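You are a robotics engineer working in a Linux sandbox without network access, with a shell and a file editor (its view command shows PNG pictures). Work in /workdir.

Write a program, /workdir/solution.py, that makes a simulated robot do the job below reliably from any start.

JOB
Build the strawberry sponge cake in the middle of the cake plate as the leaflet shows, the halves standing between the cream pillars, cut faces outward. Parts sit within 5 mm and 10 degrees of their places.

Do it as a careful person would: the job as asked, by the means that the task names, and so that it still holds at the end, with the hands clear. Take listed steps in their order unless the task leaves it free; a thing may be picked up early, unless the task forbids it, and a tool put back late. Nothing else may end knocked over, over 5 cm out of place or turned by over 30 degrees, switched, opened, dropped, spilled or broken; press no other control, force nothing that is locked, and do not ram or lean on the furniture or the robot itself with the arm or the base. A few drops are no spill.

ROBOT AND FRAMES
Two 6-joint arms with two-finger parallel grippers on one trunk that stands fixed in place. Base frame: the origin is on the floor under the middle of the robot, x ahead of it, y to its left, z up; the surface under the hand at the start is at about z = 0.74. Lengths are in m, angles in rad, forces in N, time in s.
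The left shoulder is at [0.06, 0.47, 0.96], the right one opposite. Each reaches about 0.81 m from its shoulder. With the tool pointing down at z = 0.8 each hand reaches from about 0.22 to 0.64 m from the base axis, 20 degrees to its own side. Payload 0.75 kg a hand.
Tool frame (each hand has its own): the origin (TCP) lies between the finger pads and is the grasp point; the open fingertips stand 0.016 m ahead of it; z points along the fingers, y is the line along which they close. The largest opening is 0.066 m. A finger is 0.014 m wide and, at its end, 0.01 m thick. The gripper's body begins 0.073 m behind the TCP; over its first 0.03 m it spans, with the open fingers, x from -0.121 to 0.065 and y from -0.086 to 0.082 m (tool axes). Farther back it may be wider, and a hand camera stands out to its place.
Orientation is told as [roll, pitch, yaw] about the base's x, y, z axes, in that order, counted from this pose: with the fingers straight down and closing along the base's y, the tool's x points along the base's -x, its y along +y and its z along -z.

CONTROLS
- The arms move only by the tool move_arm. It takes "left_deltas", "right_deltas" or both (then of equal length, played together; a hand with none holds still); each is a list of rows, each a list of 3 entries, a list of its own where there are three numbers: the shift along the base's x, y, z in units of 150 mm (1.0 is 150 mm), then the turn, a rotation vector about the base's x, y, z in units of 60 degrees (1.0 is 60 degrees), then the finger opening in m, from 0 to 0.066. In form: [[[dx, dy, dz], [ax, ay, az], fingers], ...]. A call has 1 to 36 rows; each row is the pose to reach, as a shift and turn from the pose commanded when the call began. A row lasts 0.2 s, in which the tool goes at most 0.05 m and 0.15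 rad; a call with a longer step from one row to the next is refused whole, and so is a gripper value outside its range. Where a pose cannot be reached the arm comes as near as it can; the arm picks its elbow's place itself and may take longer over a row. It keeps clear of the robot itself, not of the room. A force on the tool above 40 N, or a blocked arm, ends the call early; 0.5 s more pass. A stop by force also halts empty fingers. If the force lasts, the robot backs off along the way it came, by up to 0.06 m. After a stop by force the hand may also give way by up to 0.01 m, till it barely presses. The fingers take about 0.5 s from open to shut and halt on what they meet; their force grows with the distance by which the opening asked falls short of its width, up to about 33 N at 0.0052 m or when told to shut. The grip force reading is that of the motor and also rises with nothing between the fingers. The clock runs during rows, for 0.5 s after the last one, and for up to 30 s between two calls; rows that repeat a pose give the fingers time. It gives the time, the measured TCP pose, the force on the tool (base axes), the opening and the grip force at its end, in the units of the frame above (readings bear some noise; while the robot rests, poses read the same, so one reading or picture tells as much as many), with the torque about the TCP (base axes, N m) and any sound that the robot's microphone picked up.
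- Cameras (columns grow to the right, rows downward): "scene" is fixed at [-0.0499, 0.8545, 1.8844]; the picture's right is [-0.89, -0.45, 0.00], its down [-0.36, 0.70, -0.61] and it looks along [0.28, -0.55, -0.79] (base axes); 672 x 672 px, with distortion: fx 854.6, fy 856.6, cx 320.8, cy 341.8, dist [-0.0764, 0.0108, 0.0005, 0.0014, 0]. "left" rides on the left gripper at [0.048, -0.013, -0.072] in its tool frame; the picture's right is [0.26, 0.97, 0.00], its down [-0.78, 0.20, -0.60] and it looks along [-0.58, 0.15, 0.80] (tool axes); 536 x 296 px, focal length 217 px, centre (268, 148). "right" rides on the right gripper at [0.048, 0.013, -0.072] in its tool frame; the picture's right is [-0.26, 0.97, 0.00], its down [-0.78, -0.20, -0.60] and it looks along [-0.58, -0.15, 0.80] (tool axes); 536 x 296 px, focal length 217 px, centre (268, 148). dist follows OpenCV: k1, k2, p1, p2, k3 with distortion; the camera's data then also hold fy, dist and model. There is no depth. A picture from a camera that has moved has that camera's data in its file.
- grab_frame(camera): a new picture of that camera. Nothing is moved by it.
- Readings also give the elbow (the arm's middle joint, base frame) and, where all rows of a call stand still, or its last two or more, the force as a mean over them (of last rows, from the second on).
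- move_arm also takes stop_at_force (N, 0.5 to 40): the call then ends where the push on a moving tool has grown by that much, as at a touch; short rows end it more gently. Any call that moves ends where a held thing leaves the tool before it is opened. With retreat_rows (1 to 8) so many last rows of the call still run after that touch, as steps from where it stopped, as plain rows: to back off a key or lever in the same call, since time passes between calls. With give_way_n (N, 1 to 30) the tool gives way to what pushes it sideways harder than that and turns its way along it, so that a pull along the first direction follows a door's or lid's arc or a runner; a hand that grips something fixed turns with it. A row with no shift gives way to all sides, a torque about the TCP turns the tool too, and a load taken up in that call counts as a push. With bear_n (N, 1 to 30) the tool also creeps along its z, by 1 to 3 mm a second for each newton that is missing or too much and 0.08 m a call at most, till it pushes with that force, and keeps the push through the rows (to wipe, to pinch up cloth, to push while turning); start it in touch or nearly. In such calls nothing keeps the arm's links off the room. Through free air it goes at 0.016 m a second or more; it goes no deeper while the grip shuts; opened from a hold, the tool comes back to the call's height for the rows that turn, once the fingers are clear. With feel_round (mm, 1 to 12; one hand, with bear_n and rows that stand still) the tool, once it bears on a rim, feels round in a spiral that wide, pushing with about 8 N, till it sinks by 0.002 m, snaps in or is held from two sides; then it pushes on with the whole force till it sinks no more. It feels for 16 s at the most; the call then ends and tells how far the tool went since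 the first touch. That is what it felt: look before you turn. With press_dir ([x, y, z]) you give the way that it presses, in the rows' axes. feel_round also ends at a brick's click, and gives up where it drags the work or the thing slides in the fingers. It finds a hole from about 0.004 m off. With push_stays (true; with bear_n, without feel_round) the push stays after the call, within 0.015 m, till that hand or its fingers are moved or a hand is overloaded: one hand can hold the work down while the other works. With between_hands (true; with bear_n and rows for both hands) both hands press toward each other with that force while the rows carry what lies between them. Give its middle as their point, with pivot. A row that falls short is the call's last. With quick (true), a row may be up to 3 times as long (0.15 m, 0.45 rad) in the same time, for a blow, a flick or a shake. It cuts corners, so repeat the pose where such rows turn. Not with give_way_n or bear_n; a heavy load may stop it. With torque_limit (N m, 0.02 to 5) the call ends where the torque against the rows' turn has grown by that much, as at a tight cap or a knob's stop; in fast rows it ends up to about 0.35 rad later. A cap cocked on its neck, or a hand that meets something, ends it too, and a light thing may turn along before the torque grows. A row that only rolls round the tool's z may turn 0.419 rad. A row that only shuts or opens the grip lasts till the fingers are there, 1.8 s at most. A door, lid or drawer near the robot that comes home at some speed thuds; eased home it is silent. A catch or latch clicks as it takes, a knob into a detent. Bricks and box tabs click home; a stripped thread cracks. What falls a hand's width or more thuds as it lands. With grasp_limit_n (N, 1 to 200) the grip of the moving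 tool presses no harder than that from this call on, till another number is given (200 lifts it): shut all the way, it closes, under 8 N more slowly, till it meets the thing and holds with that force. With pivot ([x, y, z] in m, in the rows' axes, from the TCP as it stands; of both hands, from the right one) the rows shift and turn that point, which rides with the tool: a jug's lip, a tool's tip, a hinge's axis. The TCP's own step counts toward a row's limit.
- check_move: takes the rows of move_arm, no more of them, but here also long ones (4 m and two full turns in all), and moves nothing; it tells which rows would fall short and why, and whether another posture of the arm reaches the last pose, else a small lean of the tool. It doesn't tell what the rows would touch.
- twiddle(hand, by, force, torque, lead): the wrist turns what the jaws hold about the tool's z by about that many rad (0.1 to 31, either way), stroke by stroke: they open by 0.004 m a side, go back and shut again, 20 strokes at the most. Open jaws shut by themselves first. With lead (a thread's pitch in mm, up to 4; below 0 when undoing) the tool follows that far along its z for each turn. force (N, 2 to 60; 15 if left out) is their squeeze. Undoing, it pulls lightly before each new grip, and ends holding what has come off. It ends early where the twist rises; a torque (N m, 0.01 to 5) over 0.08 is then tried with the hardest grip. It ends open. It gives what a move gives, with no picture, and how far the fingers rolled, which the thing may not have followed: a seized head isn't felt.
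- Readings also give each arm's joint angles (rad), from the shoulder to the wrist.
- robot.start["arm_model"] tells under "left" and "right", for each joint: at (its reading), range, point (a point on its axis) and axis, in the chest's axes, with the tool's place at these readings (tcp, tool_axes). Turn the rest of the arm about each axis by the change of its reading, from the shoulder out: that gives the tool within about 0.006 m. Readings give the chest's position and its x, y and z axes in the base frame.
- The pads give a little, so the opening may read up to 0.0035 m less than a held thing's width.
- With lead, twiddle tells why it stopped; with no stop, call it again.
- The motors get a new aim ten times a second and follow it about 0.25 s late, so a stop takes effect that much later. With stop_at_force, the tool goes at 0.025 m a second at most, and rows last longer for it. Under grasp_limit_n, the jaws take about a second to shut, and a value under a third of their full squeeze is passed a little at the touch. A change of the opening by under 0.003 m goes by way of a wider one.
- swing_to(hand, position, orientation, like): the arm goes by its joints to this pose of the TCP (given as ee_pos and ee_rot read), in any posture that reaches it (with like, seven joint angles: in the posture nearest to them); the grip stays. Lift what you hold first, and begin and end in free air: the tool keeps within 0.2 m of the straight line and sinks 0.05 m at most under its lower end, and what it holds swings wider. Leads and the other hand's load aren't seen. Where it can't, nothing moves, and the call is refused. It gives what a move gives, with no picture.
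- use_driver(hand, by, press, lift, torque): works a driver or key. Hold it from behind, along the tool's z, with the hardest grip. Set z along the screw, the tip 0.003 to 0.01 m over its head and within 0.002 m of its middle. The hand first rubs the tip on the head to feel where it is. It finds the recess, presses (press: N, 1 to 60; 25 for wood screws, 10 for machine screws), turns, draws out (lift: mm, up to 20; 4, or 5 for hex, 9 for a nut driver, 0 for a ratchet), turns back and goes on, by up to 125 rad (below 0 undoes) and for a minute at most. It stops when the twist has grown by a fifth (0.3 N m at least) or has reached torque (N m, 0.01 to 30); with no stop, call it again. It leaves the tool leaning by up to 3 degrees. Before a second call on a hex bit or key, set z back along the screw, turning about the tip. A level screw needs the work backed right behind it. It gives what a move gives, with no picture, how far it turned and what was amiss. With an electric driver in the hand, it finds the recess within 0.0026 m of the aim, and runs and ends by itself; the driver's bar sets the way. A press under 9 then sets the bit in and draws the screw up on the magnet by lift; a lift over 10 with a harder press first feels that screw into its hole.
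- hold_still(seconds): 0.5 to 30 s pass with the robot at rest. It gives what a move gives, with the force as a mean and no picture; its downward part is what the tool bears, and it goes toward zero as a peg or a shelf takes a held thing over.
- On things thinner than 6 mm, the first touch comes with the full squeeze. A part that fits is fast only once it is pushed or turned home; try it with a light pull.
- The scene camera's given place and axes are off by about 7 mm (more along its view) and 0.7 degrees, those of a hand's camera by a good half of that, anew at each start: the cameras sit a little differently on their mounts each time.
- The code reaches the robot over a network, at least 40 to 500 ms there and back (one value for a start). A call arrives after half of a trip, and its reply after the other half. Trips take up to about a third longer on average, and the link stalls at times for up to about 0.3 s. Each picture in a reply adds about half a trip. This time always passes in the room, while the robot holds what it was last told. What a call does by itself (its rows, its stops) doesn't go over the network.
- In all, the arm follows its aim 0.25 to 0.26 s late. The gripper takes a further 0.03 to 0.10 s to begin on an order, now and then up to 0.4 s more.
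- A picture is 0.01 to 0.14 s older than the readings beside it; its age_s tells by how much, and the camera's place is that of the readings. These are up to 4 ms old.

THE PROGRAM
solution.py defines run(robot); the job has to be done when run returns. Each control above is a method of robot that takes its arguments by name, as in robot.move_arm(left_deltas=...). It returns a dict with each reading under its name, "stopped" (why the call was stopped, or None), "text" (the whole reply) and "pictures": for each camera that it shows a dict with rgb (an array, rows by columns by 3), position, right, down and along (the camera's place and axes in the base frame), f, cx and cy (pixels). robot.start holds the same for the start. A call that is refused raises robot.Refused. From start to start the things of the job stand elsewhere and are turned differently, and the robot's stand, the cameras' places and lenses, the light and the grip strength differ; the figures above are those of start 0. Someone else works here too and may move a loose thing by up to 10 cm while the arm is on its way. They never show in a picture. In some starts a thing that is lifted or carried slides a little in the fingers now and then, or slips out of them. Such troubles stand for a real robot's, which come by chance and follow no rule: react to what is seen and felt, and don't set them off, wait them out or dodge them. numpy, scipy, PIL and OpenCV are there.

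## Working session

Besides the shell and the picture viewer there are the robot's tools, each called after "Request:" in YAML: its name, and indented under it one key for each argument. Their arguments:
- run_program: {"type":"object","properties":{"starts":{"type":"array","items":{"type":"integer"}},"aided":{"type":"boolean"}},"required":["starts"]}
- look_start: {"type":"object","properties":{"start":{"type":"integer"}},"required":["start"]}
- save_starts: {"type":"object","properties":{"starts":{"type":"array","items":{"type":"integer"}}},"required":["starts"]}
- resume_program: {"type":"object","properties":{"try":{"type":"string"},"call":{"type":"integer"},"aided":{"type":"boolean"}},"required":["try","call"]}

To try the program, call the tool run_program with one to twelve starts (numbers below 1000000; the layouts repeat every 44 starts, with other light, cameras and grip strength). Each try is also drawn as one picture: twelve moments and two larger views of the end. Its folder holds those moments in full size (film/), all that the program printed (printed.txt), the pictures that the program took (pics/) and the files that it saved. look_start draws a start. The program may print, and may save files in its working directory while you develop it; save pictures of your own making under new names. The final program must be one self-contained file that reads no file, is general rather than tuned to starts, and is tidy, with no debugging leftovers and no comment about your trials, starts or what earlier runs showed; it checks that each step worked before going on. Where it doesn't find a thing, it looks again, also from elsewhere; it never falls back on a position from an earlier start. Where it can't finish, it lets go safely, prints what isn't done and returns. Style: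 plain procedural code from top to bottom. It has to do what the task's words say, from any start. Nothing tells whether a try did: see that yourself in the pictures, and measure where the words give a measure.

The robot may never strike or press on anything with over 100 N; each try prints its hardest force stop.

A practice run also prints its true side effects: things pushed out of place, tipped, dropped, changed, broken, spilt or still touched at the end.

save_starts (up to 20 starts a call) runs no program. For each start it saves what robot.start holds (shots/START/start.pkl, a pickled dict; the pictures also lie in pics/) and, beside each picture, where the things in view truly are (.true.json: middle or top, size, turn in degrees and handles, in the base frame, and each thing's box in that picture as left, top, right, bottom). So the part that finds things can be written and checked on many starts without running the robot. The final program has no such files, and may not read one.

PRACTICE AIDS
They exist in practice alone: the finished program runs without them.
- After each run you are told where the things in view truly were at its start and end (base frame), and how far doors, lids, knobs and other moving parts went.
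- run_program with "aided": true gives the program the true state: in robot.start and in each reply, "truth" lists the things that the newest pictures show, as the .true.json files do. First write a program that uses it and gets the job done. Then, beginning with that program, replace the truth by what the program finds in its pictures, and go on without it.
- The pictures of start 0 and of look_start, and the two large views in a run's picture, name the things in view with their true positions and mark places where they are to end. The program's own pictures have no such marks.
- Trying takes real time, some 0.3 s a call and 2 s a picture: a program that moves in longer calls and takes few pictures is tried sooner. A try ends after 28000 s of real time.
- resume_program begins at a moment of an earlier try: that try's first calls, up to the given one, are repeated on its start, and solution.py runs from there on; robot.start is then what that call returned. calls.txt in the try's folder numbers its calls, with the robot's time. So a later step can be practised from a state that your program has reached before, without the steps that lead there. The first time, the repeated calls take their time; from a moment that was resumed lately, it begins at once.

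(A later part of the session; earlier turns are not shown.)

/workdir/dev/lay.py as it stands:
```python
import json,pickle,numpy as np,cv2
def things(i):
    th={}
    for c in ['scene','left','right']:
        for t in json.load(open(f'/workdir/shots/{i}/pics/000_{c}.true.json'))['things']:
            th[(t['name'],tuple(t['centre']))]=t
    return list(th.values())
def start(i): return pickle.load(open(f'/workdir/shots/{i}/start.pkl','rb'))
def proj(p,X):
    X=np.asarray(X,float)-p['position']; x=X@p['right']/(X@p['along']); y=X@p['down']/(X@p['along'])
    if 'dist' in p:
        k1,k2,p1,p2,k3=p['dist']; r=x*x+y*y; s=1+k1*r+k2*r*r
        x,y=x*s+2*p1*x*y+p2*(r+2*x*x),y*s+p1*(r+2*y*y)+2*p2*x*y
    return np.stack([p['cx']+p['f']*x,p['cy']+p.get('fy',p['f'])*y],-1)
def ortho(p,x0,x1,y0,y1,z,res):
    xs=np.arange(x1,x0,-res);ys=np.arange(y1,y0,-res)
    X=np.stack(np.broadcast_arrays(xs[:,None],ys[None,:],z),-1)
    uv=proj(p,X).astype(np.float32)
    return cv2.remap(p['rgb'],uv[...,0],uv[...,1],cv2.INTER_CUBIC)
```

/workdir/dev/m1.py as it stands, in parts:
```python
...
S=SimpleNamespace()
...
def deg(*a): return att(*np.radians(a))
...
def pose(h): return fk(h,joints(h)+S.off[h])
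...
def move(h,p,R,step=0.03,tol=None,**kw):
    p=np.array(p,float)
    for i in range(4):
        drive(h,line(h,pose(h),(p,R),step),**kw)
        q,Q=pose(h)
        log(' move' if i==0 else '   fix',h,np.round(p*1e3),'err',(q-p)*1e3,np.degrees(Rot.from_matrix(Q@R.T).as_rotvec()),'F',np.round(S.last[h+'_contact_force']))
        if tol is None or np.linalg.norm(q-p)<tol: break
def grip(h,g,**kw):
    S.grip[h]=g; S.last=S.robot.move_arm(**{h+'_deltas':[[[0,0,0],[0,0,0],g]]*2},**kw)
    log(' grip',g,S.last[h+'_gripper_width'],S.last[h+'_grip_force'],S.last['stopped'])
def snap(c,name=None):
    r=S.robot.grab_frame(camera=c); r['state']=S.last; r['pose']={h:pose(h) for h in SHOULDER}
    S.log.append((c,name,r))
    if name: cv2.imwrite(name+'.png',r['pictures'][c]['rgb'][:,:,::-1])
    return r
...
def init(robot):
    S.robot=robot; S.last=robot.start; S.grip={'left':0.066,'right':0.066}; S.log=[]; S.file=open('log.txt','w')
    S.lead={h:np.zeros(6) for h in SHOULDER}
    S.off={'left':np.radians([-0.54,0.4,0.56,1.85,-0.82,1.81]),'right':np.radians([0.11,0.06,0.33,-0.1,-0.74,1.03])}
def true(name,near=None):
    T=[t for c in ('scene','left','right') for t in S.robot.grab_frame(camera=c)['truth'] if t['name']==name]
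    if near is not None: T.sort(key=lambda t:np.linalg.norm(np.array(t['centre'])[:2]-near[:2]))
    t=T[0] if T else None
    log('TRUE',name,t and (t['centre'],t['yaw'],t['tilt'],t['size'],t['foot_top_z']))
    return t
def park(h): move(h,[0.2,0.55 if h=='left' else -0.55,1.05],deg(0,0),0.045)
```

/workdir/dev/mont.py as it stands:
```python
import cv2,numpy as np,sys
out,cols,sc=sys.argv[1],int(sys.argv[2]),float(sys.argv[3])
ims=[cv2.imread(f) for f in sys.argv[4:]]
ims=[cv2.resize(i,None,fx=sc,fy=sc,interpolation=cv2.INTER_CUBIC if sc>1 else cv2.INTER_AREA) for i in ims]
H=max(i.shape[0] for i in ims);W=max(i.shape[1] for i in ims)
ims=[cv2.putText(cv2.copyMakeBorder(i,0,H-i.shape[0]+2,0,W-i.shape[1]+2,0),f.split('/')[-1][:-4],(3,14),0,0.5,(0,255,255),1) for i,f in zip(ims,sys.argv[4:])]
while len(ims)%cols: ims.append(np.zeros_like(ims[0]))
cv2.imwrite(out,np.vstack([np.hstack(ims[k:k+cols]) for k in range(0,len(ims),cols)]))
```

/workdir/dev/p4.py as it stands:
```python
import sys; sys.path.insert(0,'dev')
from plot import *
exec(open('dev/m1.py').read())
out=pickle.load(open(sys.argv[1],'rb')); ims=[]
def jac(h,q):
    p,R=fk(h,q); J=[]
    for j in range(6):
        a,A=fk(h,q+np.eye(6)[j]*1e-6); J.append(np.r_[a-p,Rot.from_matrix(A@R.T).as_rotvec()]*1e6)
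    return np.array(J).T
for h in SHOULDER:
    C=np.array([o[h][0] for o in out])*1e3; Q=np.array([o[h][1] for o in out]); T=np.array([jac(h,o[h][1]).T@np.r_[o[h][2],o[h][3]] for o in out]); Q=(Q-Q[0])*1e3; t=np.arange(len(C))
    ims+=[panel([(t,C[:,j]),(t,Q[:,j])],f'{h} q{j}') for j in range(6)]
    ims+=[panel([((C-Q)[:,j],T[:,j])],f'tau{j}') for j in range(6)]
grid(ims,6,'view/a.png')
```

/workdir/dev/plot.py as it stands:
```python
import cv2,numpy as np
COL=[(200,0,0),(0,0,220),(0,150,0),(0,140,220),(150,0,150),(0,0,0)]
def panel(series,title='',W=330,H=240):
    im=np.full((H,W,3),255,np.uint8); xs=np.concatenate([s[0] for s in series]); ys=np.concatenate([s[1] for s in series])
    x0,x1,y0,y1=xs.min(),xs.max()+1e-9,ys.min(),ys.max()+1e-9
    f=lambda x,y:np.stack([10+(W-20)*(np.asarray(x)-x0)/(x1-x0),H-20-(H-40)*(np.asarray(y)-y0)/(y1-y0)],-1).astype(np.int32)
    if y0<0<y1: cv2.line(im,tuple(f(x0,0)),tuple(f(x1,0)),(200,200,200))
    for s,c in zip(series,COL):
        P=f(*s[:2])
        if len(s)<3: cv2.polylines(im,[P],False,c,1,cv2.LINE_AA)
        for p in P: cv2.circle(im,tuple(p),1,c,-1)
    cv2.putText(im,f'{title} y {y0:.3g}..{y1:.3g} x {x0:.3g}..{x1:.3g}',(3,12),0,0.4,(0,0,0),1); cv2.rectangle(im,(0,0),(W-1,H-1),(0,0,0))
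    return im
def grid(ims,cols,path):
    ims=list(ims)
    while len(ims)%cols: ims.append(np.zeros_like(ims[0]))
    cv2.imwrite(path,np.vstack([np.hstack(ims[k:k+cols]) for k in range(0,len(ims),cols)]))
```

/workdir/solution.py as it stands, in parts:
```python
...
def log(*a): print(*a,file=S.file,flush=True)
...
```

View /workdir/view/b.png

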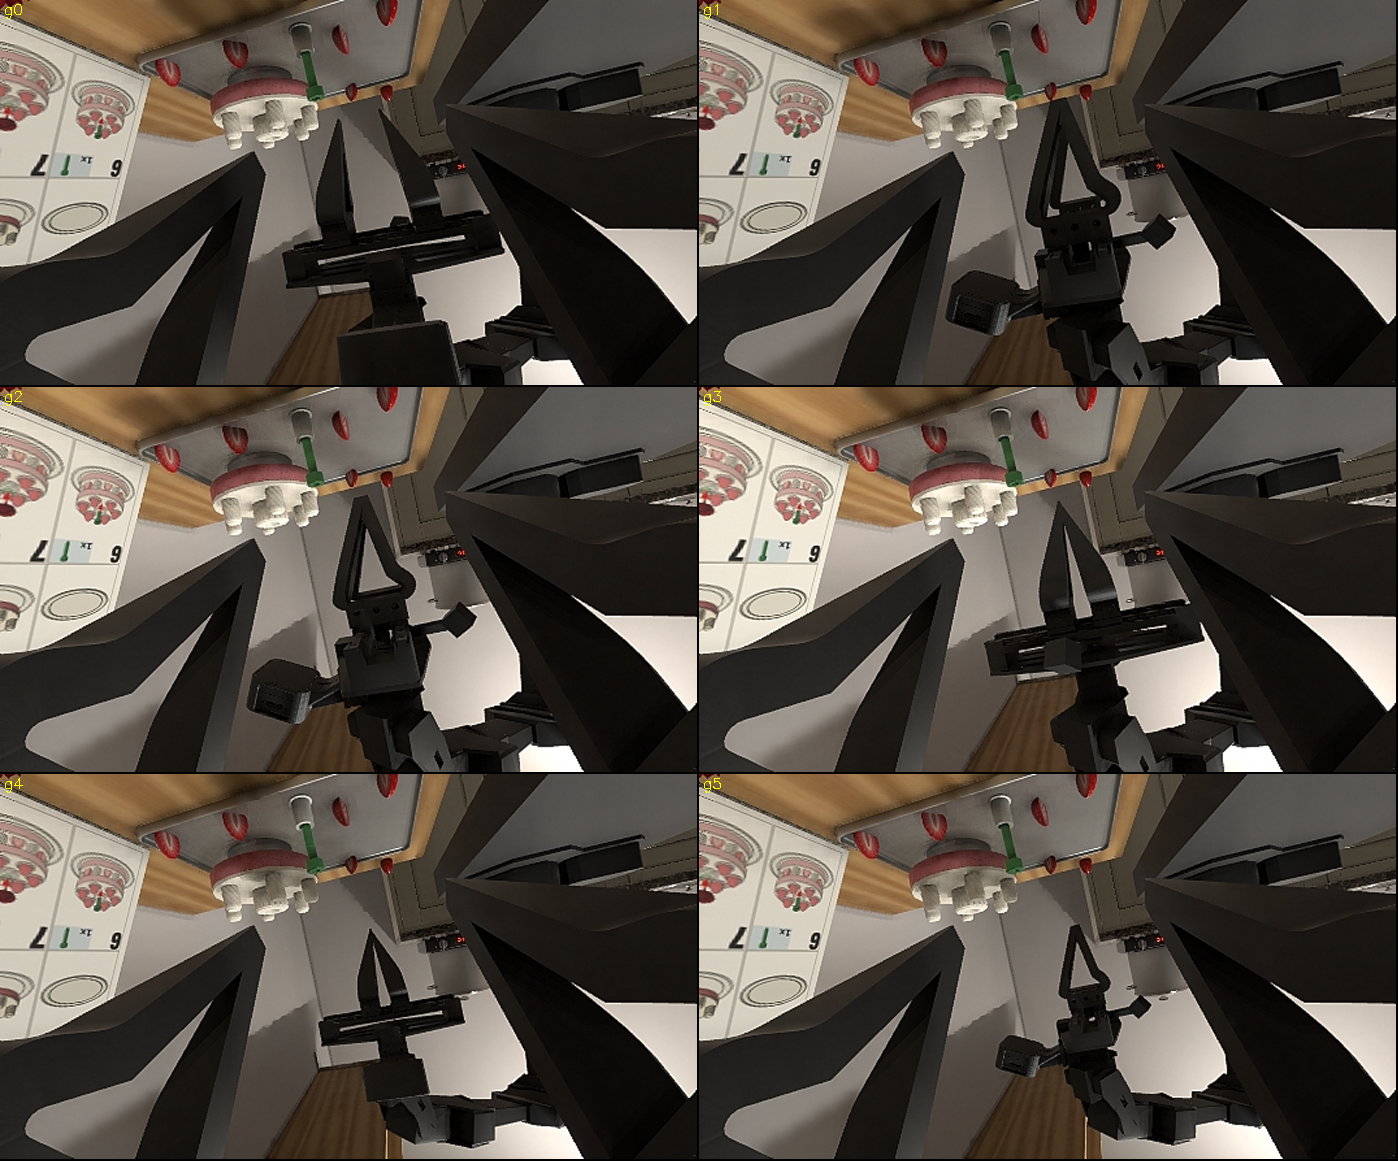

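```bash
cd /workdir && python dev/p4.py runs/010_start5/out.pkl
```

```text
(no output)
```

View /workdir/view/a.png

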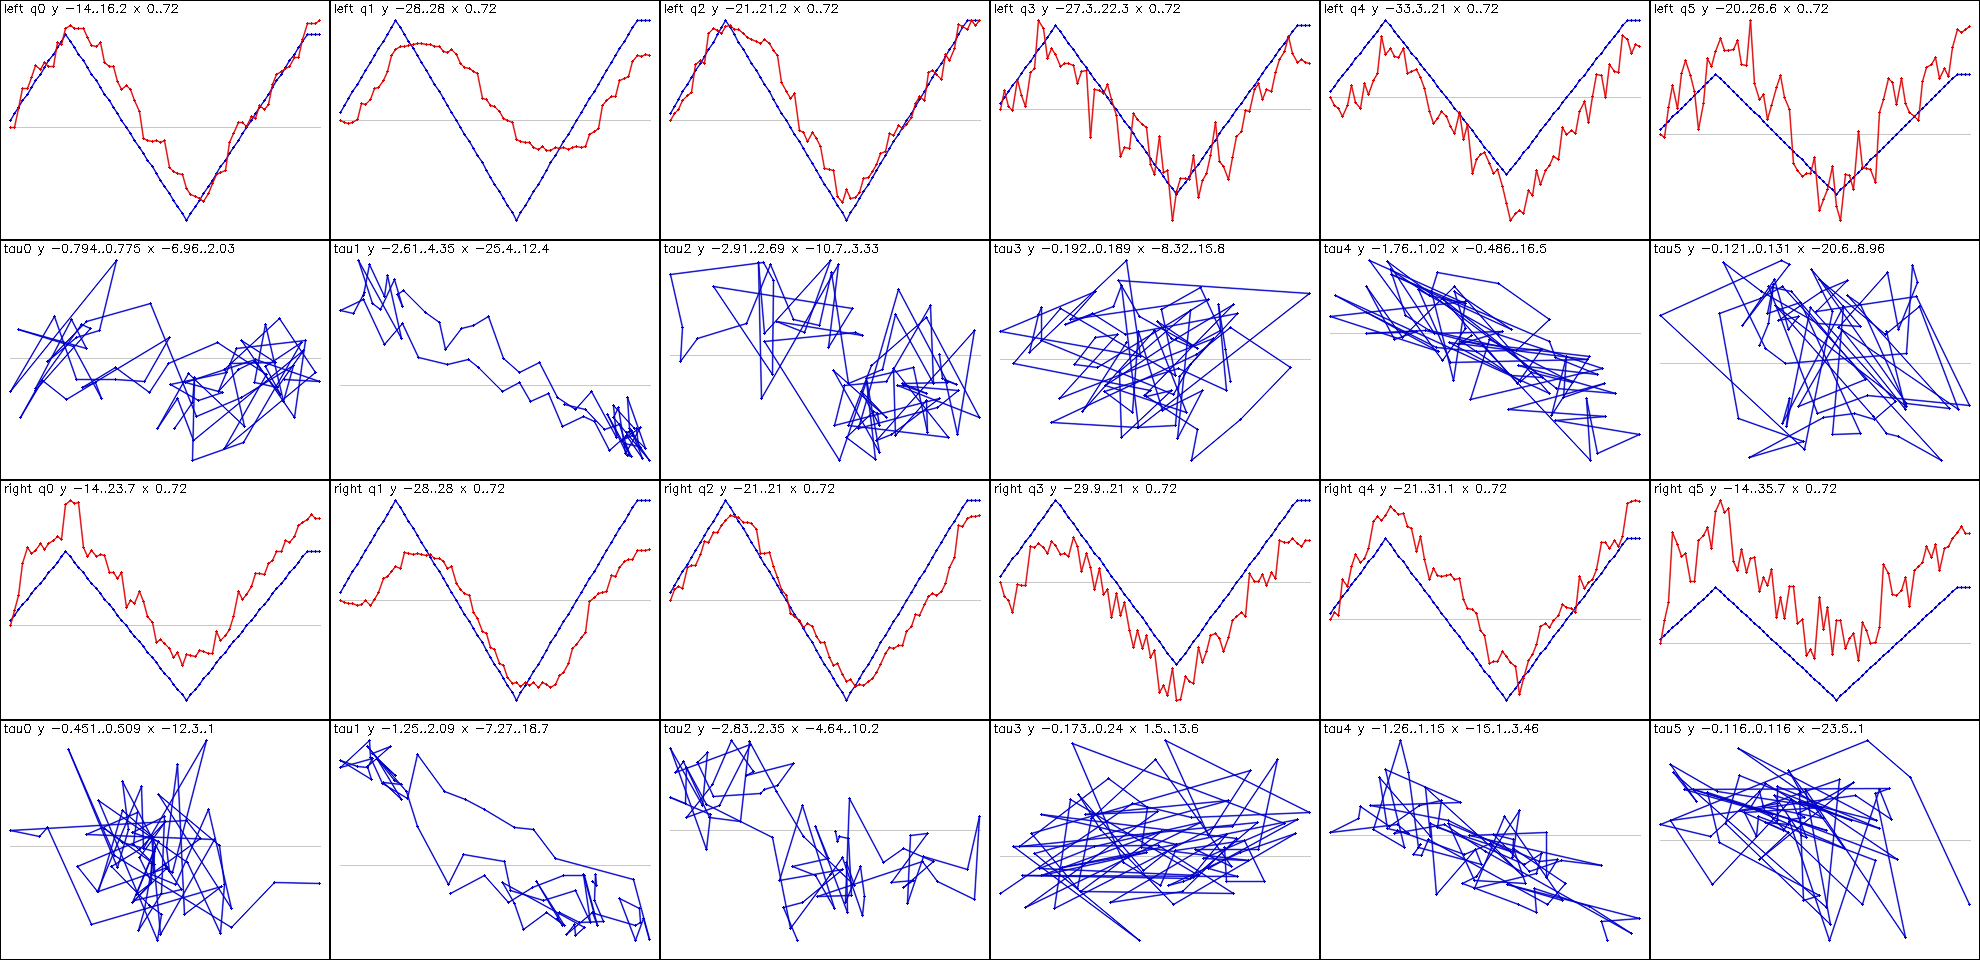

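```bash
cd /workdir && python - <<'E'
import pickle,sys
sys.path.insert(0,'dev')
from lay import *
for s in (5,49,93):
    st,L=pickle.load(open(f'runs/006_start{s}/log.pkl','rb'))
    print(s,st['pictures']['scene']['f'],st['left_ee_pos'])
for t in things(5): print(t['name'],t['centre'],t['size'],t['yaw'],t['tilt'],t['foot_top_z'], [k for k in t if k not in('name','centre','size','yaw','tilt','foot_top_z')])
st,L=pickle.load(open('runs/004_start5/log.pkl','rb')) if 0 else (0,0)
E
grep -n "leaf\|rose" runs/004_start5/solution.py | head -20; grep -i rose runs/004_start5/printed.txt | head -3; cat runs/006_start5/printed.txt | tail -5 | cut -c1-300
```

```text
5 732.6 [0.3621, 0.2076, 1.0035]
49 820.9 [0.3088, 0.1726, 1.0769]
93 597.1 [0.3622, 0.2075, 1.0267]
cake plate [0.367, 0.014, 0.745] [0.22, 0.22, 0.01] 1.0 0 [0.74, 0.75] ['box']
pillared sponge [0.485, 0.315, 0.806] [0.16, 0.158, 0.064] -90.0 0 [0.774, 0.838] ['box']
nested sponge [0.465, -0.261, 0.797] [0.16, 0.158, 0.046] -90.0 0 [0.774, 0.82] ['box']
strawberry half [0.352, 0.441, 0.76] [0.016, 0.028, 0.032] -46.0 0 [0.744, 0.775] []
strawberry half [0.467, 0.206, 0.76] [0.016, 0.028, 0.032] -133.0 0 [0.744, 0.775] ['box']
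strawberry half [0.557, 0.2, 0.76] [0.016, 0.028, 0.032] -165.0 0 [0.744, 0.775] []
strawberry half [0.289, 0.508, 0.756] [0.016, 0.028, 0.032] 114.0 0 [0.74, 0.771] []
strawberry half [0.279, 0.205, 0.76] [0.016, 0.028, 0.032] -34.0 0 [0.744, 0.775] []
strawberry half [0.345, 0.242, 0.76] [0.016, 0.028, 0.032] -166.0 0 [0.744, 0.775] []
hulled strawberry [0.265, -0.355, 0.76] [0.028, 0.028, 0.032] -90.0 0 [0.744, 0.775] ['box']
hulled strawberry [0.265, -0.289, 0.76] [0.028, 0.028, 0.032] -43.0 0 [0.744, 0.775] ['box']
hulled strawberry [0.266, -0.223, 0.76] [0.028, 0.028, 0.032] 4.0 0 [0.744, 0.775] ['box']
hulled strawberry [0.331, -0.356, 0.76] [0.028, 0.028, 0.032] 51.0 0 [0.744, 0.775] ['box']
hulled strawberry [0.331, -0.29, 0.76] [0.028, 0.028, 0.032] 98.0 0 [0.744, 0.775] ['box']
hulled strawberry [0.332, -0.224, 0.76] [0.028, 0.028, 0.032] 145.0 0 [0.744, 0.775] ['box']
flower pick [0.384, 0.216, 0.787] [0.021, 0.02, 0.082] -90.0 2 [0.746, 0.828] ['box']
38:    go('left',[0.58,0.10,0.97],deg(0,-35,-10)); snap('left','leaf1')
39:    go('left',[0.57,0.10,0.86],deg(0,-35,-10)); snap('left','leaf2')
40:    go('left',[0.55,0.0,0.86],deg(0,-40,-20)); snap('left','leaf3')
41:    go('left',[0.58,0.02,0.97],deg(0,-45,-20)); snap('left','leaf4')
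44:    go('right',[0.58,-0.08,0.97],deg(0,-35,10)); snap('right','leaf5')
45:    go('right',[0.56,-0.06,0.86],deg(0,-35,10)); snap('right','leaf6')
47:    go('right',[0.56,-0.04,0.84],deg(0,-20,30)); snap('right','rose1')
go right [ 0.343 -0.011  0.789] err [-0.1  0.3  0.6] rot [ 0.1 -0.2  0. ] F [-3.3, -7.0, -3.3] w 0.0205 0.0 None [] t 201.7 1.57
go right [ 0.343 -0.01   0.789] err [1.4 3.3 9.8] rot [ 0.6 -0.3  0.2] F [-13.6, -20.3, 2.1] w 0.0097 0.1 None [] t 203.2 2.09
go right [ 0.344 -0.007  0.799] err [-0.1  0.   0.8] rot [ 0.1 -0.2 -0.3] F [-7.2, -12.2, 1.6] w 0.0002 26.3 None [] t 204.8 1.89
go right [0.337 0.014 0.95 ] err [  4.  -14.7 -76.3] rot [ 0.4  0.  -0.2] F [-7.0, -12.6, 0.3] w 0.0658 0.1 None [] t 206.4 1.67
go right [ 0.2  -0.55  1.05] err [-3.5  7.8  8.8] rot [ 0.6 -0.3  0. ] F [-1.5, 2.5, -6.6] w 0.0658 0.0 None [] t 210.5 5.04
```

```bash
cd /workdir && cat > dev/l2.py <<'E'
import pickle,sys
sys.path.insert(0,'dev')
from lay import *
st,L=pickle.load(open('runs/006_start5/log.pkl','rb'))
ims=[]
for c,n,r in L:
    p=r['pictures'][c]
    for t in r.get('truth',[]):
        if 'rose' in t['name']: print(c,n,t)
    uv=proj(p,[0.5,0.04,0.755]); d=np.linalg.norm(p['position']-np.array([0.5,0.04,0.755]))
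    if 30<uv[0]<500 and 20<uv[1]<270 and c!='scene': ims.append((d,n,ortho(p,0.42,0.60,-0.05,0.13,0.755,0.0006)))
ims.sort(key=lambda a:a[0]); print([(round(a[0],2),a[1]) for a in ims[:8]])
cv2.imwrite('view/a.png',np.vstack([np.hstack([a[2] for a in ims[k:k+4]]) for k in (0,4)])[:,:,::-1])
E
python dev/l2.py | tail -4
```

```text
right f_right_20 {'name': 'sugar rose', 'centre': [0.532, 0.024, 0.753], 'size': [0.042, 0.042, 0.058], 'yaw': 12.0, 'tilt': 64, 'foot_top_z': [0.718, 0.789]}
right f_right_10 {'name': 'sugar rose', 'centre': [0.532, 0.024, 0.753], 'size': [0.042, 0.042, 0.058], 'yaw': 12.0, 'tilt': 64, 'foot_top_z': [0.718, 0.789]}
right f_right_00 {'name': 'sugar rose', 'centre': [0.532, 0.024, 0.753], 'size': [0.042, 0.042, 0.058], 'yaw': 12.0, 'tilt': 64, 'foot_top_z': [0.718, 0.789]}
[(np.float64(0.22), 'f_left_66'), (np.float64(0.22), 'f_left_50'), (np.float64(0.26), None), (np.float64(0.26), None), (np.float64(0.26), None), (np.float64(0.26), None), (np.float64(0.27), None), (np.float64(0.27), None)]
```

View /workdir/view/a.png

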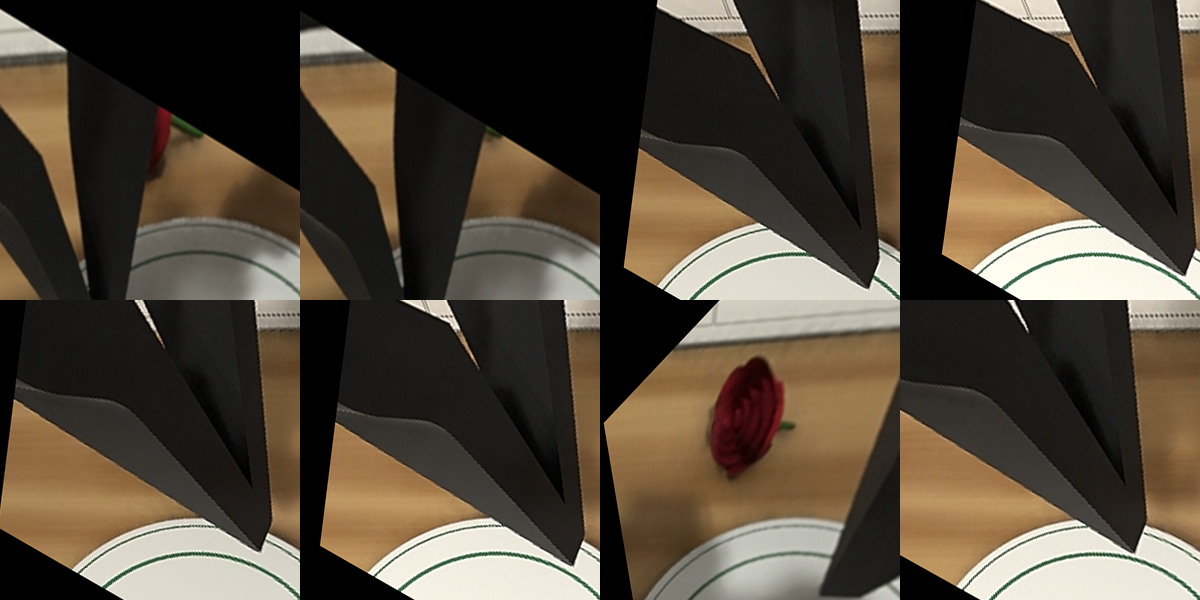

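```bash
cd /workdir && cat > dev/e2.py <<'E'
def noise(robot):
    move('left',[0.45,0.10,0.95],deg(-40,20),0.04); move('right',[0.38,-0.32,0.95],deg(30,0),0.04)
    out={}
    for name,dz,rows,kw,n in [('a',-1,1,{},25),('b',-1,3,{},25),('c',-0.1,1,{},20),('d',-1,1,{'stop_at_force':35},20),('e',0,1,{},10),('f',-3,3,{},8)]:
        out[name]=[]
        for k in range(n):
            r=[[[0,0,dz/150],[0,0,0],0.066]]*rows
            S.last=robot.move_arm(left_deltas=r,right_deltas=r,**kw)
            out[name].append({k:v for k,v in S.last.items() if k!='text'})
    pickle.dump(out,open('out.pkl','wb'))
    move('left',[0.45,0.10,0.95],deg(-40,20),0.04); park('left')
    for i,(p,a) in enumerate([([0.56,-0.02,0.86],(0,-35,10)),([0.57,-0.01,0.85],(0,-30,10)),([0.57,0.0,0.84],(0,-20,15)),([0.575,-0.01,0.835],(0,-10,20))]):
        move('right',p,deg(*a)); grip('right',0.066); snap('right',f'leaf{i}')
    for i,a in enumerate([(0,0,0),(45,0,0),(90,20,0),(45,40,0),(0,40,0),(130,20,0),(-40,-10,0)]):
        move('right',[0.52,0.024,0.81],deg(*a)); snap('right',f'rose{i}')
    move('right',[0.45,0.0,0.9],deg(20,20)); park('right')
    for i,a in enumerate([(-40,-35,0),(-40,0,0),(-40,40,0)]):
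        move('left',[0.384,0.216,0.86],deg(*a)); snap('left',f'pick{i}')
    move('left',[0.3,0.3,0.9],deg(-40,0))
    for i,a in enumerate([(-76,0,0),(-76,40,0),(-20,30,0),(14,30,0)]):
        move('left',[0.345,0.242,0.86],deg(*a)); move('left',[0.345,0.242,0.80],deg(*a)); snap('left',f'half{i}'); move('left',[0.345,0.242,0.86],deg(*a))
def carry(h,a,Ra,b,Rb,op,force,name,tag,zs=0.9,other=None,clear=0.05):
    a=np.array(a,float); b=np.array(b,float); up=np.array([0,0,1.])
    S.grip[h]=op
    move(h,[a[0],a[1],zs],Ra,0.04); move(h,a+up*clear,Ra,0.02); snap(h,tag+'0'); move(h,a+up*0.012,Ra,0.01,tol=0.0015); move(h,a,Ra,0.005)
    g=pose(h)
    grip(h,0,grasp_limit_n=force); snap(h,tag+'1'); true(name,a)
    move(h,[a[0],a[1],zs],Ra,0.015); true(name,a); snap(h,tag+'2'); log('w',S.last[h+'_gripper_width'])
    d=Rb@Ra.T@(g[0]-a); b=b+d
    move(h,[b[0],b[1],zs],Rb,0.025); snap(h,tag+'3'); move(h,b+up*0.012,Rb,0.01,tol=0.0012); snap(h,tag+'4'); true(name,b)
    if other: snap(other,tag+'5')
    move(h,b,Rb,0.004); true(name,b); log('w',S.last[h+'_gripper_width'])
    grip(h,op); true(name,b); snap(h,tag+'6')
    move(h,b+up*clear,Rb,0.01); snap(h,tag+'7'); move(h,[b[0],b[1],zs],Rb,0.03);
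    return true(name,b)
def halves(robot):
    move('right',[0.3,-0.13,0.86],deg(70,30),0.04)
    t=carry('left',[0.485,0.315,0.826],deg(0,15),[0.367,0.014,0.797],deg(-45,15),0.066,200,'pillared sponge','sp',0.92,'right')
    c=np.array(t['centre']); y0=t['yaw']
    for k,(p,yaw,flip,tilt,slot,f) in enumerate([([0.345,0.242,0.764],-166,90,0,-105,8),([0.279,0.205,0.762],-34,-90,25,15,8),([0.352,0.441,0.762],-46,90,-20,-165,200)]):
        a=np.radians(slot); b=[c[0]+0.06*np.cos(a),c[1]+0.06*np.sin(a),p[2]+0.027]
        carry('left',p,deg(yaw+flip,tilt),b,deg(slot+flip,tilt),0.03,f,'strawberry half',f'h{k}',0.88,'right')
        log('WANT',b,slot)
def berries(robot):
    move('left',[0.3,0.15,0.86],deg(-70,30),0.04)
    t=carry('right',[0.465,-0.261,0.819],deg(0,20),[0.367,0.014,0.79],deg(60,20),0.06,200,'nested sponge','sp',0.9,'left')
    c=np.array(t['centre']); y0=t['yaw']
    for k,(p,hd,tilt,slot,f) in enumerate([([0.265,-0.355,0.762],0,0,30,8),([0.332,-0.224,0.76],-90+180,40,90,200)]):
        a=np.radians(slot); b=[c[0]+0.0555*np.cos(a),c[1]+0.0555*np.sin(a),p[2]+0.027]
        carry('right',p,deg(hd,tilt),b,deg(60,tilt),0.045,f,'hulled strawberry',f'b{k}',0.86,'left')
        log('WANT',b,slot)
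    move('right',[0.3,-0.15,0.86],deg(70,30),0.04)
    move('left',[0.3,0.2,0.95],deg(-40,20),0.04)
    carry('left',[0.384,0.216,0.829],deg(-40,20),[c[0],c[1],0.812],deg(-60,20),0.04,15,'flower pick','pk',0.9,'right')
def run(robot):
    init(robot); f=robot.start['pictures']['scene']['f']
    try: (noise if abs(f-732.6)<1 else halves if abs(f-820.9)<1 else berries)(robot)
    finally: pickle.dump((robot.start,S.log),open('log.pkl','wb'))
E
cat dev/m1.py dev/e2.py > solution.py
```

```text
(no output)
```

Request:
run_program:
  starts: [5,49,93]
  aided: true

```text
start 5: the program ran to its end; ended at 201 s after 163 calls; force stops 0; side effects: none; picture: runs/011_start5/film.png
truly, at the start (base frame, m): cake plate middle [0.367, 0.014, 0.745], turned 1.0 degrees; pillared sponge middle [0.485, 0.315, 0.806], turned -90.0 degrees; nested sponge middle [0.465, -0.261, 0.797], turned -90.0 degrees; strawberry half middle [0.352, 0.441, 0.76], turned -46.0 degrees; strawberry half middle [0.467, 0.206, 0.76], turned -133.0 degrees; strawberry half middle [0.557, 0.2, 0.76], turned -165.0 degrees; strawberry half middle [0.289, 0.508, 0.756], turned 114.0 degrees; strawberry half middle [0.279, 0.205, 0.76], turned -34.0 degrees; strawberry half middle [0.345, 0.242, 0.76], turned -166.0 degrees; hulled strawberry middle [0.265, -0.355, 0.76], turned -90.0 degrees; hulled strawberry middle [0.265, -0.289, 0.76], turned -43.0 degrees; hulled strawberry middle [0.266, -0.223, 0.76], turned 4.0 degrees; hulled strawberry middle [0.331, -0.356, 0.76], turned 51.0 degrees; hulled strawberry middle [0.331, -0.29, 0.76], turned 98.0 degrees; hulled strawberry middle [0.332, -0.224, 0.76], turned 145.0 degrees; flower pick middle [0.384, 0.216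, 0.787], turned -90.0 degrees
truly, at the end (base frame, m): cake plate middle [0.367, 0.014, 0.745], turned 1.0 degrees; pillared sponge middle [0.485, 0.315, 0.806], turned -90.0 degrees; nested sponge middle [0.465, -0.261, 0.797], turned -90.0 degrees; strawberry half middle [0.352, 0.441, 0.76], turned -46.0 degrees; strawberry half middle [0.467, 0.206, 0.76], turned -133.0 degrees; strawberry half middle [0.557, 0.2, 0.76], turned -165.0 degrees; strawberry half middle [0.279, 0.205, 0.76], turned -34.0 degrees; strawberry half middle [0.345, 0.242, 0.76], turned -166.0 degrees; hulled strawberry middle [0.265, -0.355, 0.76], turned -90.0 degrees; hulled strawberry middle [0.265, -0.289, 0.76], turned -43.0 degrees; hulled strawberry middle [0.266, -0.223, 0.76], turned 4.0 degrees; hulled strawberry middle [0.331, -0.356, 0.76], turned 51.0 degrees; hulled strawberry middle [0.331, -0.29, 0.76], turned 98.0 degrees; hulled strawberry middle [0.332, -0.224, 0.76], turned 145.0 degrees; flower pick middle [0.384, 0.216, 0.787], turned -90.0 degrees; sugar rose middle [0.532, 0.024, 0.753], turned 12.0 degrees

start 49: the program ran to its end; ended at 150 s after 168 calls; force stops 3, the hardest at 47 N; side effects: sc half6 on the floor; picture: runs/011_start49/film.png
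truly, at the start (base frame, m): cake plate middle [0.367, 0.014, 0.745], turned 1.0 degrees; pillared sponge middle [0.485, 0.315, 0.806], turned -90.0 degrees; nested sponge middle [0.465, -0.261, 0.797], turned -90.0 degrees; strawberry half middle [0.352, 0.441, 0.76], turned -46.0 degrees; strawberry half middle [0.467, 0.206, 0.76], turned -133.0 degrees; strawberry half middle [0.557, 0.2, 0.76], turned -165.0 degrees; strawberry half middle [0.289, 0.508, 0.756], turned 114.0 degrees; strawberry half middle [0.279, 0.205, 0.76], turned -34.0 degrees; strawberry half middle [0.345, 0.242, 0.76], turned -166.0 degrees; hulled strawberry middle [0.265, -0.355, 0.76], turned -90.0 degrees; hulled strawberry middle [0.265, -0.289, 0.76], turned -43.0 degrees; hulled strawberry middle [0.266, -0.223, 0.76], turned 4.0 degrees; hulled strawberry middle [0.331, -0.356, 0.76], turned 51.0 degrees; hulled strawberry middle [0.331, -0.29, 0.76], turned 98.0 degrees; hulled strawberry middle [0.332, -0.224, 0.76], turned 145.0 degrees; flower pick middle [0.384, 0.216, 0.787], turned -90.0 degrees
truly, at the end (base frame, m): cake plate middle [0.367, 0.014, 0.745], turned 1.0 degrees; pillared sponge middle [0.374, 0.034, 0.782], turned -134.0 degrees; nested sponge middle [0.465, -0.261, 0.797], turned -90.0 degrees; strawberry half middle [0.308, 0.014, 0.83], turned -162.0 degrees; strawberry half middle [0.467, 0.206, 0.76], turned -133.0 degrees; strawberry half middle [0.558, 0.2, 0.76], turned -165.0 degrees; strawberry half middle [0.289, 0.508, 0.756], turned 114.0 degrees; strawberry half middle [0.421, 0.031, 0.796], turned 17.0 degrees; hulled strawberry middle [0.265, -0.355, 0.76], turned -90.0 degrees; hulled strawberry middle [0.265, -0.289, 0.76],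 turned -43.0 degrees; hulled strawberry middle [0.266, -0.223, 0.76], turned 4.0 degrees; hulled strawberry middle [0.331, -0.29, 0.76], turned 98.0 degrees; hulled strawberry middle [0.332, -0.224, 0.76], turned 145.0 degrees; flower pick middle [0.385, 0.213, 0.787], turned -90.0 degrees; sugar rose middle [0.532, 0.024, 0.753], turned 12.0 degrees; topping tray middle [0.39, -0.261, 0.757], turned -90.0 degrees

start 93: the program ran to its end; ended at 218 s after 171 calls; force stops 0; side effects: none; picture: runs/011_start93/film.png
truly, at the start (base frame, m): cake plate middle [0.367, 0.014, 0.745], turned 1.0 degrees; pillared sponge middle [0.485, 0.315, 0.806], turned -90.0 degrees; nested sponge middle [0.465, -0.261, 0.797], turned -90.0 degrees; strawberry half middle [0.353, 0.441, 0.76], turned -46.0 degrees; strawberry half middle [0.467, 0.206, 0.76], turned -133.0 degrees; strawberry half middle [0.558, 0.2, 0.76], turned -165.0 degrees; strawberry half middle [0.289, 0.508, 0.756], turned 114.0 degrees; strawberry half middle [0.28, 0.205, 0.76], turned -34.0 degrees; strawberry half middle [0.345, 0.242, 0.76], turned -167.0 degrees; hulled strawberry middle [0.265, -0.355, 0.76], turned -90.0 degrees; hulled strawberry middle [0.265, -0.289, 0.76], turned -43.0 degrees; hulled strawberry middle [0.265, -0.223, 0.76], turned 4.0 degrees; hulled strawberry middle [0.331, -0.356, 0.76], turned 51.0 degrees; hulled strawberry middle [0.331, -0.29, 0.76], turned 98.0 degrees; hulled strawberry middle [0.331, -0.224, 0.76], turned 145.0 degrees; flower pick middle [0.384, 0.216, 0.787], turned -90.0 degrees
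truly, at the end (base frame, m): cake plate middle [0.367, 0.015, 0.745], turned 1.0 degrees; pillared sponge middle [0.485, 0.315, 0.806], turned -90.0 degrees; nested sponge middle [0.368, 0.016, 0.773], turned -28.0 degrees; strawberry half middle [0.353, 0.441, 0.76], turned -46.0 degrees; strawberry half middle [0.467, 0.206, 0.76], turned -133.0 degrees; strawberry half middle [0.558, 0.2, 0.76], turned -165.0 degrees; strawberry half middle [0.289, 0.508, 0.756], turned 114.0 degrees; strawberry half middle [0.345, 0.242, 0.76], turned -167.0 degrees; hulled strawberry middle [0.413, 0.042, 0.799], turned -33.0 degrees; hulled strawberry middle [0.265, -0.289, 0.76], turned -43.0 degrees; hulled strawberry middle [0.265, -0.223, 0.76], turned 4.0 degrees; hulled strawberry middle [0.373, 0.086, 0.799], turned 113.0 degrees; flower pick middle [0.368, 0.017, 0.791], turned -97.0 degrees; sugar rose middle [0.532, 0.024, 0.753], turned 12.0 degrees; topping tray middle [0.39, -0.261, 0.757], turned -90.0 degrees; cake leaflet middle [0.692, 0.01, 0.873], turned -90.0 degrees
```

```bash
cd /workdir; cut -c1-130 runs/011_start49/log.txt | head -75
```

```text
 move right [ 300. -130.  860.] err [-0.9 -1.1 -2.4] [-0.4 -0.1 -0.1] F [-0. -0. -1.]
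 move left [485. 315. 920.] err [-0.4  1.8 -0.1] [0.3 0.2 0.2] F [-3.  3.  0.]
 move left [485. 315. 876.] err [ 0.7 -2.2 -0.7] [-0.2 -0.3  0.1] F [ 3. -1.  1.]
 move left [485. 315. 838.] err [-2.4 -0.3 -0.9] [ 0.2  0.5 -0.3] F [-4.  2.  2.]
   fix left [485. 315. 838.] err [ 1.6 -0.9  0.7] [-0.2 -0.3 -0. ] F [-4.  1. -2.]
   fix left [485. 315. 838.] err [-0.1  0.4 -0.1] [0.1 0.2 0.1] F [-5.  2. -1.]
 move left [485. 315. 826.] err [-0.3  0.3 -0.7] [0.1 0.2 0.2] F [-6.  3.  0.]
 grip 0 0.0516 28.1 None
TRUE pillared sponge ([0.485, 0.314, 0.806], -90.0, 0, [0.16, 0.158, 0.064], [0.774, 0.838])
 move left [485. 315. 920.] err [-2.   0.3 -5.9] [0.3 0.9 0. ] F [-1.  0. -7.]
TRUE pillared sponge ([0.482, 0.314, 0.895], -90.0, 1, [0.16, 0.158, 0.064], [0.862, 0.928])
w 0.0516
 move left [367.  14. 920.] err [-0.9 -0.5  4.8] [-0.4 -0.1 -0.2] F [-8. 13. -6.]
 move left [367.  14. 808.] err [ 0.4  1.7 -2.4] [ 0.2  0.  -0.2] F [-0.  0. -3.]
   fix left [367.  14. 808.] err [ 2.1 -0.1  0.4] [-0.2 -0.1  0.4] F [ 1.  0. -4.]
   fix left [367.  14. 808.] err [ 0.2 -0.3 -0.4] [-0. -0.  0.] F [ 3. -6. -3.]
TRUE pillared sponge ([0.367, 0.013, 0.788], -135.0, 0, [0.16, 0.158, 0.064], [0.756, 0.82])
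 move left [367.  14. 796.] err [ 1.1 -0.8  5.2] [-0.6 -0.6 -0.3] F [-6.  9.  0.]
TRUE pillared sponge ([0.368, 0.012, 0.782], -135.0, 0, [0.16, 0.158, 0.064], [0.75, 0.814])
w 0.0516
 grip 0.066 0.0658 0.1 None
TRUE pillared sponge ([0.368, 0.012, 0.782], -135.0, 0, [0.16, 0.158, 0.064], [0.75, 0.814])
 move left [367.  14. 846.] err [-0.1  0.3 -3.2] [ 0.3  0.2 -0. ] F [-2.  2. -3.]
 move left [367.  14. 920.] err [ 0.5  0.5 -1.7] [ 0.1 -0.  -0. ] F [-2.  1. -4.]
TRUE pillared sponge ([0.368, 0.012, 0.782], -135.0, 0, [0.16, 0.158, 0.064], [0.75, 0.814])
 move left [345. 242. 880.] err [ 2.5 -0.9  3. ] [-0.5  0.   0.2] F [ 9. -6.  0.]
 move left [345. 242. 814.] err [-1.9  0.9  0.5] [ 0.1 -0.1 -0.1] F [-2.  1. -1.]
 move left [345. 242. 776.] err [0.3 0.5 2.9] [-0.1 -0.1  0. ] F [-6.  5.  3.]
   fix left [345. 242. 776.] err [ 3.9 -2.9  2.6] [-0.4 -0.5  0.3] F [-2.  3. 10.]
   fix left [345. 242. 776.] err [ 4.5 -3.5  2.6] [-0.6 -0.7  0.3] F [ 2. -1. 11.]
   fix left [345. 242. 776.] err [ 4.2 -2.7  2.6] [-0.5 -0.7 -0.1] F [ 2. -2. 14.]
stopped stopped in row 6 (left hand): the force on the tool passed its limit at 47 N (the readings are from after the stop); the c
 move left [345. 242. 764.] err [ 6.5 -4.2 14.3] [-1.2 -1.8 -0.2] F [-4.  3.  3.]
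 grip 0 0.009 11.3 None
TRUE strawberry half ([0.354, 0.244, 0.76], -158.0, 3, [0.016, 0.028, 0.032], [0.744, 0.776])
 move left [345. 242. 880.] err [ 0.6  0.7 -1.2] [0.2 0.1 0.1] F [-0.  0. -4.]
TRUE strawberry half ([0.346, 0.251, 0.86], -157.0, 7, [0.016, 0.028, 0.032], [0.843, 0.878])
w 0.0084
 move left [359. -42. 880.] err [15.1 18.6  0.8] [ 0.6  0.1 -1.4] F [-12.  29.  -4.]
 move left [359. -42. 817.] err [-15.   -9.9  28.9] [-1.  -0.4  0.4] F [ 3. -5. 14.]
stopped stopped in row 5 (left hand): the force on the tool passed its limit at 40 N (the readings are from after the stop); the c
   fix left [359. -42. 817.] err [-5.4 -5.9  6.7] [-0.7 -0.1 -0. ] F [ 1. -2.  1.]
   fix left [359. -42. 817.] err [-5.6 -5.   7. ] [-0.4 -0.1 -0.3] F [-12.  18.   3.]
   fix left [359. -42. 817.] err [-5.4 -5.9  6.7] [-0.9 -0.2 -0.5] F [-1. -3.  8.]
TRUE strawberry half ([0.28, 0.205, 0.76], -34.0, 0, [0.016, 0.028, 0.032], [0.744, 0.775])
 move left [359. -42. 805.] err [-4.6 -6.7 18.4] [-1.1 -0.4 -0.6] F [-16.  19.  22.]
TRUE strawberry half ([0.28, 0.205, 0.76], -34.0, 0, [0.016, 0.028, 0.032], [0.744, 0.775])
w 0.0001
 grip 0.03 0.0297 0.0 None
TRUE strawberry half ([0.28, 0.205, 0.76], -34.0, 0, [0.016, 0.028, 0.032], [0.744, 0.775])
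 move left [359. -42. 855.] err [  9.1  18.7 -29.6] [3.1 1.1 1.2] F [-1.  1. -1.]
 move left [359. -42. 880.] err [  1.2  12.3 -23.1] [2.3 0.8 0.9] F [ 10. -16.  -8.]
TRUE strawberry half ([0.28, 0.205, 0.76], -34.0, 0, [0.016, 0.028, 0.032], [0.744, 0.775])
WANT [np.float64(0.35247085729384875), np.float64(-0.0459555495773441), 0.791] -105
stopped stopped in row 2 (left hand): the force on the tool passed its limit at 40 N (the readings are from after the stop) (hand 
 move left [279. 205. 880.] err [  84.1 -226.9  -20.7] [ 29.3   8.  106.6] F [-8. 15. -1.]
 move left [279. 205. 812.] err [-5.4 -4.2 -5.5] [ 0.3 -0.  -0.3] F [-2.  1.  0.]
 move left [279. 205. 774.] err [ 0.8 -0.5 -0.6] [ 0.  -0.3 -0.1] F [-0.  2.  0.]
 move left [279. 205. 762.] err [ 0.3 -0.1  0.5] [ 0.  -0.   0.3] F [-1. -0.  1.]
 grip 0 0.0142 6.1 None
TRUE strawberry half ([0.283, 0.204, 0.76], -35.0, 1, [0.016, 0.028, 0.032], [0.744, 0.776])
 move left [279. 205. 880.] err [ 0.   0.2 -0.2] [-0.1  0.  -0. ] F [ 1. -1. -2.]
TRUE strawberry half ([0.281, 0.206, 0.877], -35.0, 1, [0.016, 0.028, 0.032], [0.862, 0.893])
w 0.0142
 move left [426.  28. 880.] err [ 0.3  0.9 -0.1] [0.2 0.2 0.2] F [-6.  4. -0.]
 move left [426.  28. 802.] err [ 0.1 -1.2  0.3] [-0.4 -0.  -0.2] F [ 5. -4. -0.]
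   fix left [426.  28. 802.] err [ 0.2 -0.2 -0.1] [ 0.1 -0.3 -0.2] F [ 4. -5. -2.]
TRUE strawberry half ([0.425, 0.029, 0.8], 14.0, 1, [0.016, 0.028, 0.032], [0.784, 0.816])
 move left [426.  28. 790.] err [ 1.2 -2.1  9.9] [-0.7 -0.3  0.4] F [-1.  1.  7.]
TRUE strawberry half ([0.426, 0.027, 0.798], 15.0, 1, [0.016, 0.028, 0.032], [0.782, 0.814])
w 0.0141
 grip 0.03 0.0297 0.0 None
TRUE strawberry half ([0.426, 0.027, 0.796], 15.0, 0, [0.016, 0.028, 0.032], [0.78, 0.811])
 move left [426.  28. 840.] err [ -4.6   4.1 -14.3] [1.5 1.  0. ] F [ 4. -3. -3.]
 move left [426.  28. 880.] err [-1.4 -1.7  1.3] [-0.2  0.  -0.5] F [-3.  2. -4.]
```

```bash
cd /workdir && python dev/mont.py view/a.png 3 1.0 runs/011_start49/{sp0,sp1,sp2,sp4,sp5,sp6,h00,h01,h02,h10,h11,h14}.png
```

```text
(no output)
```

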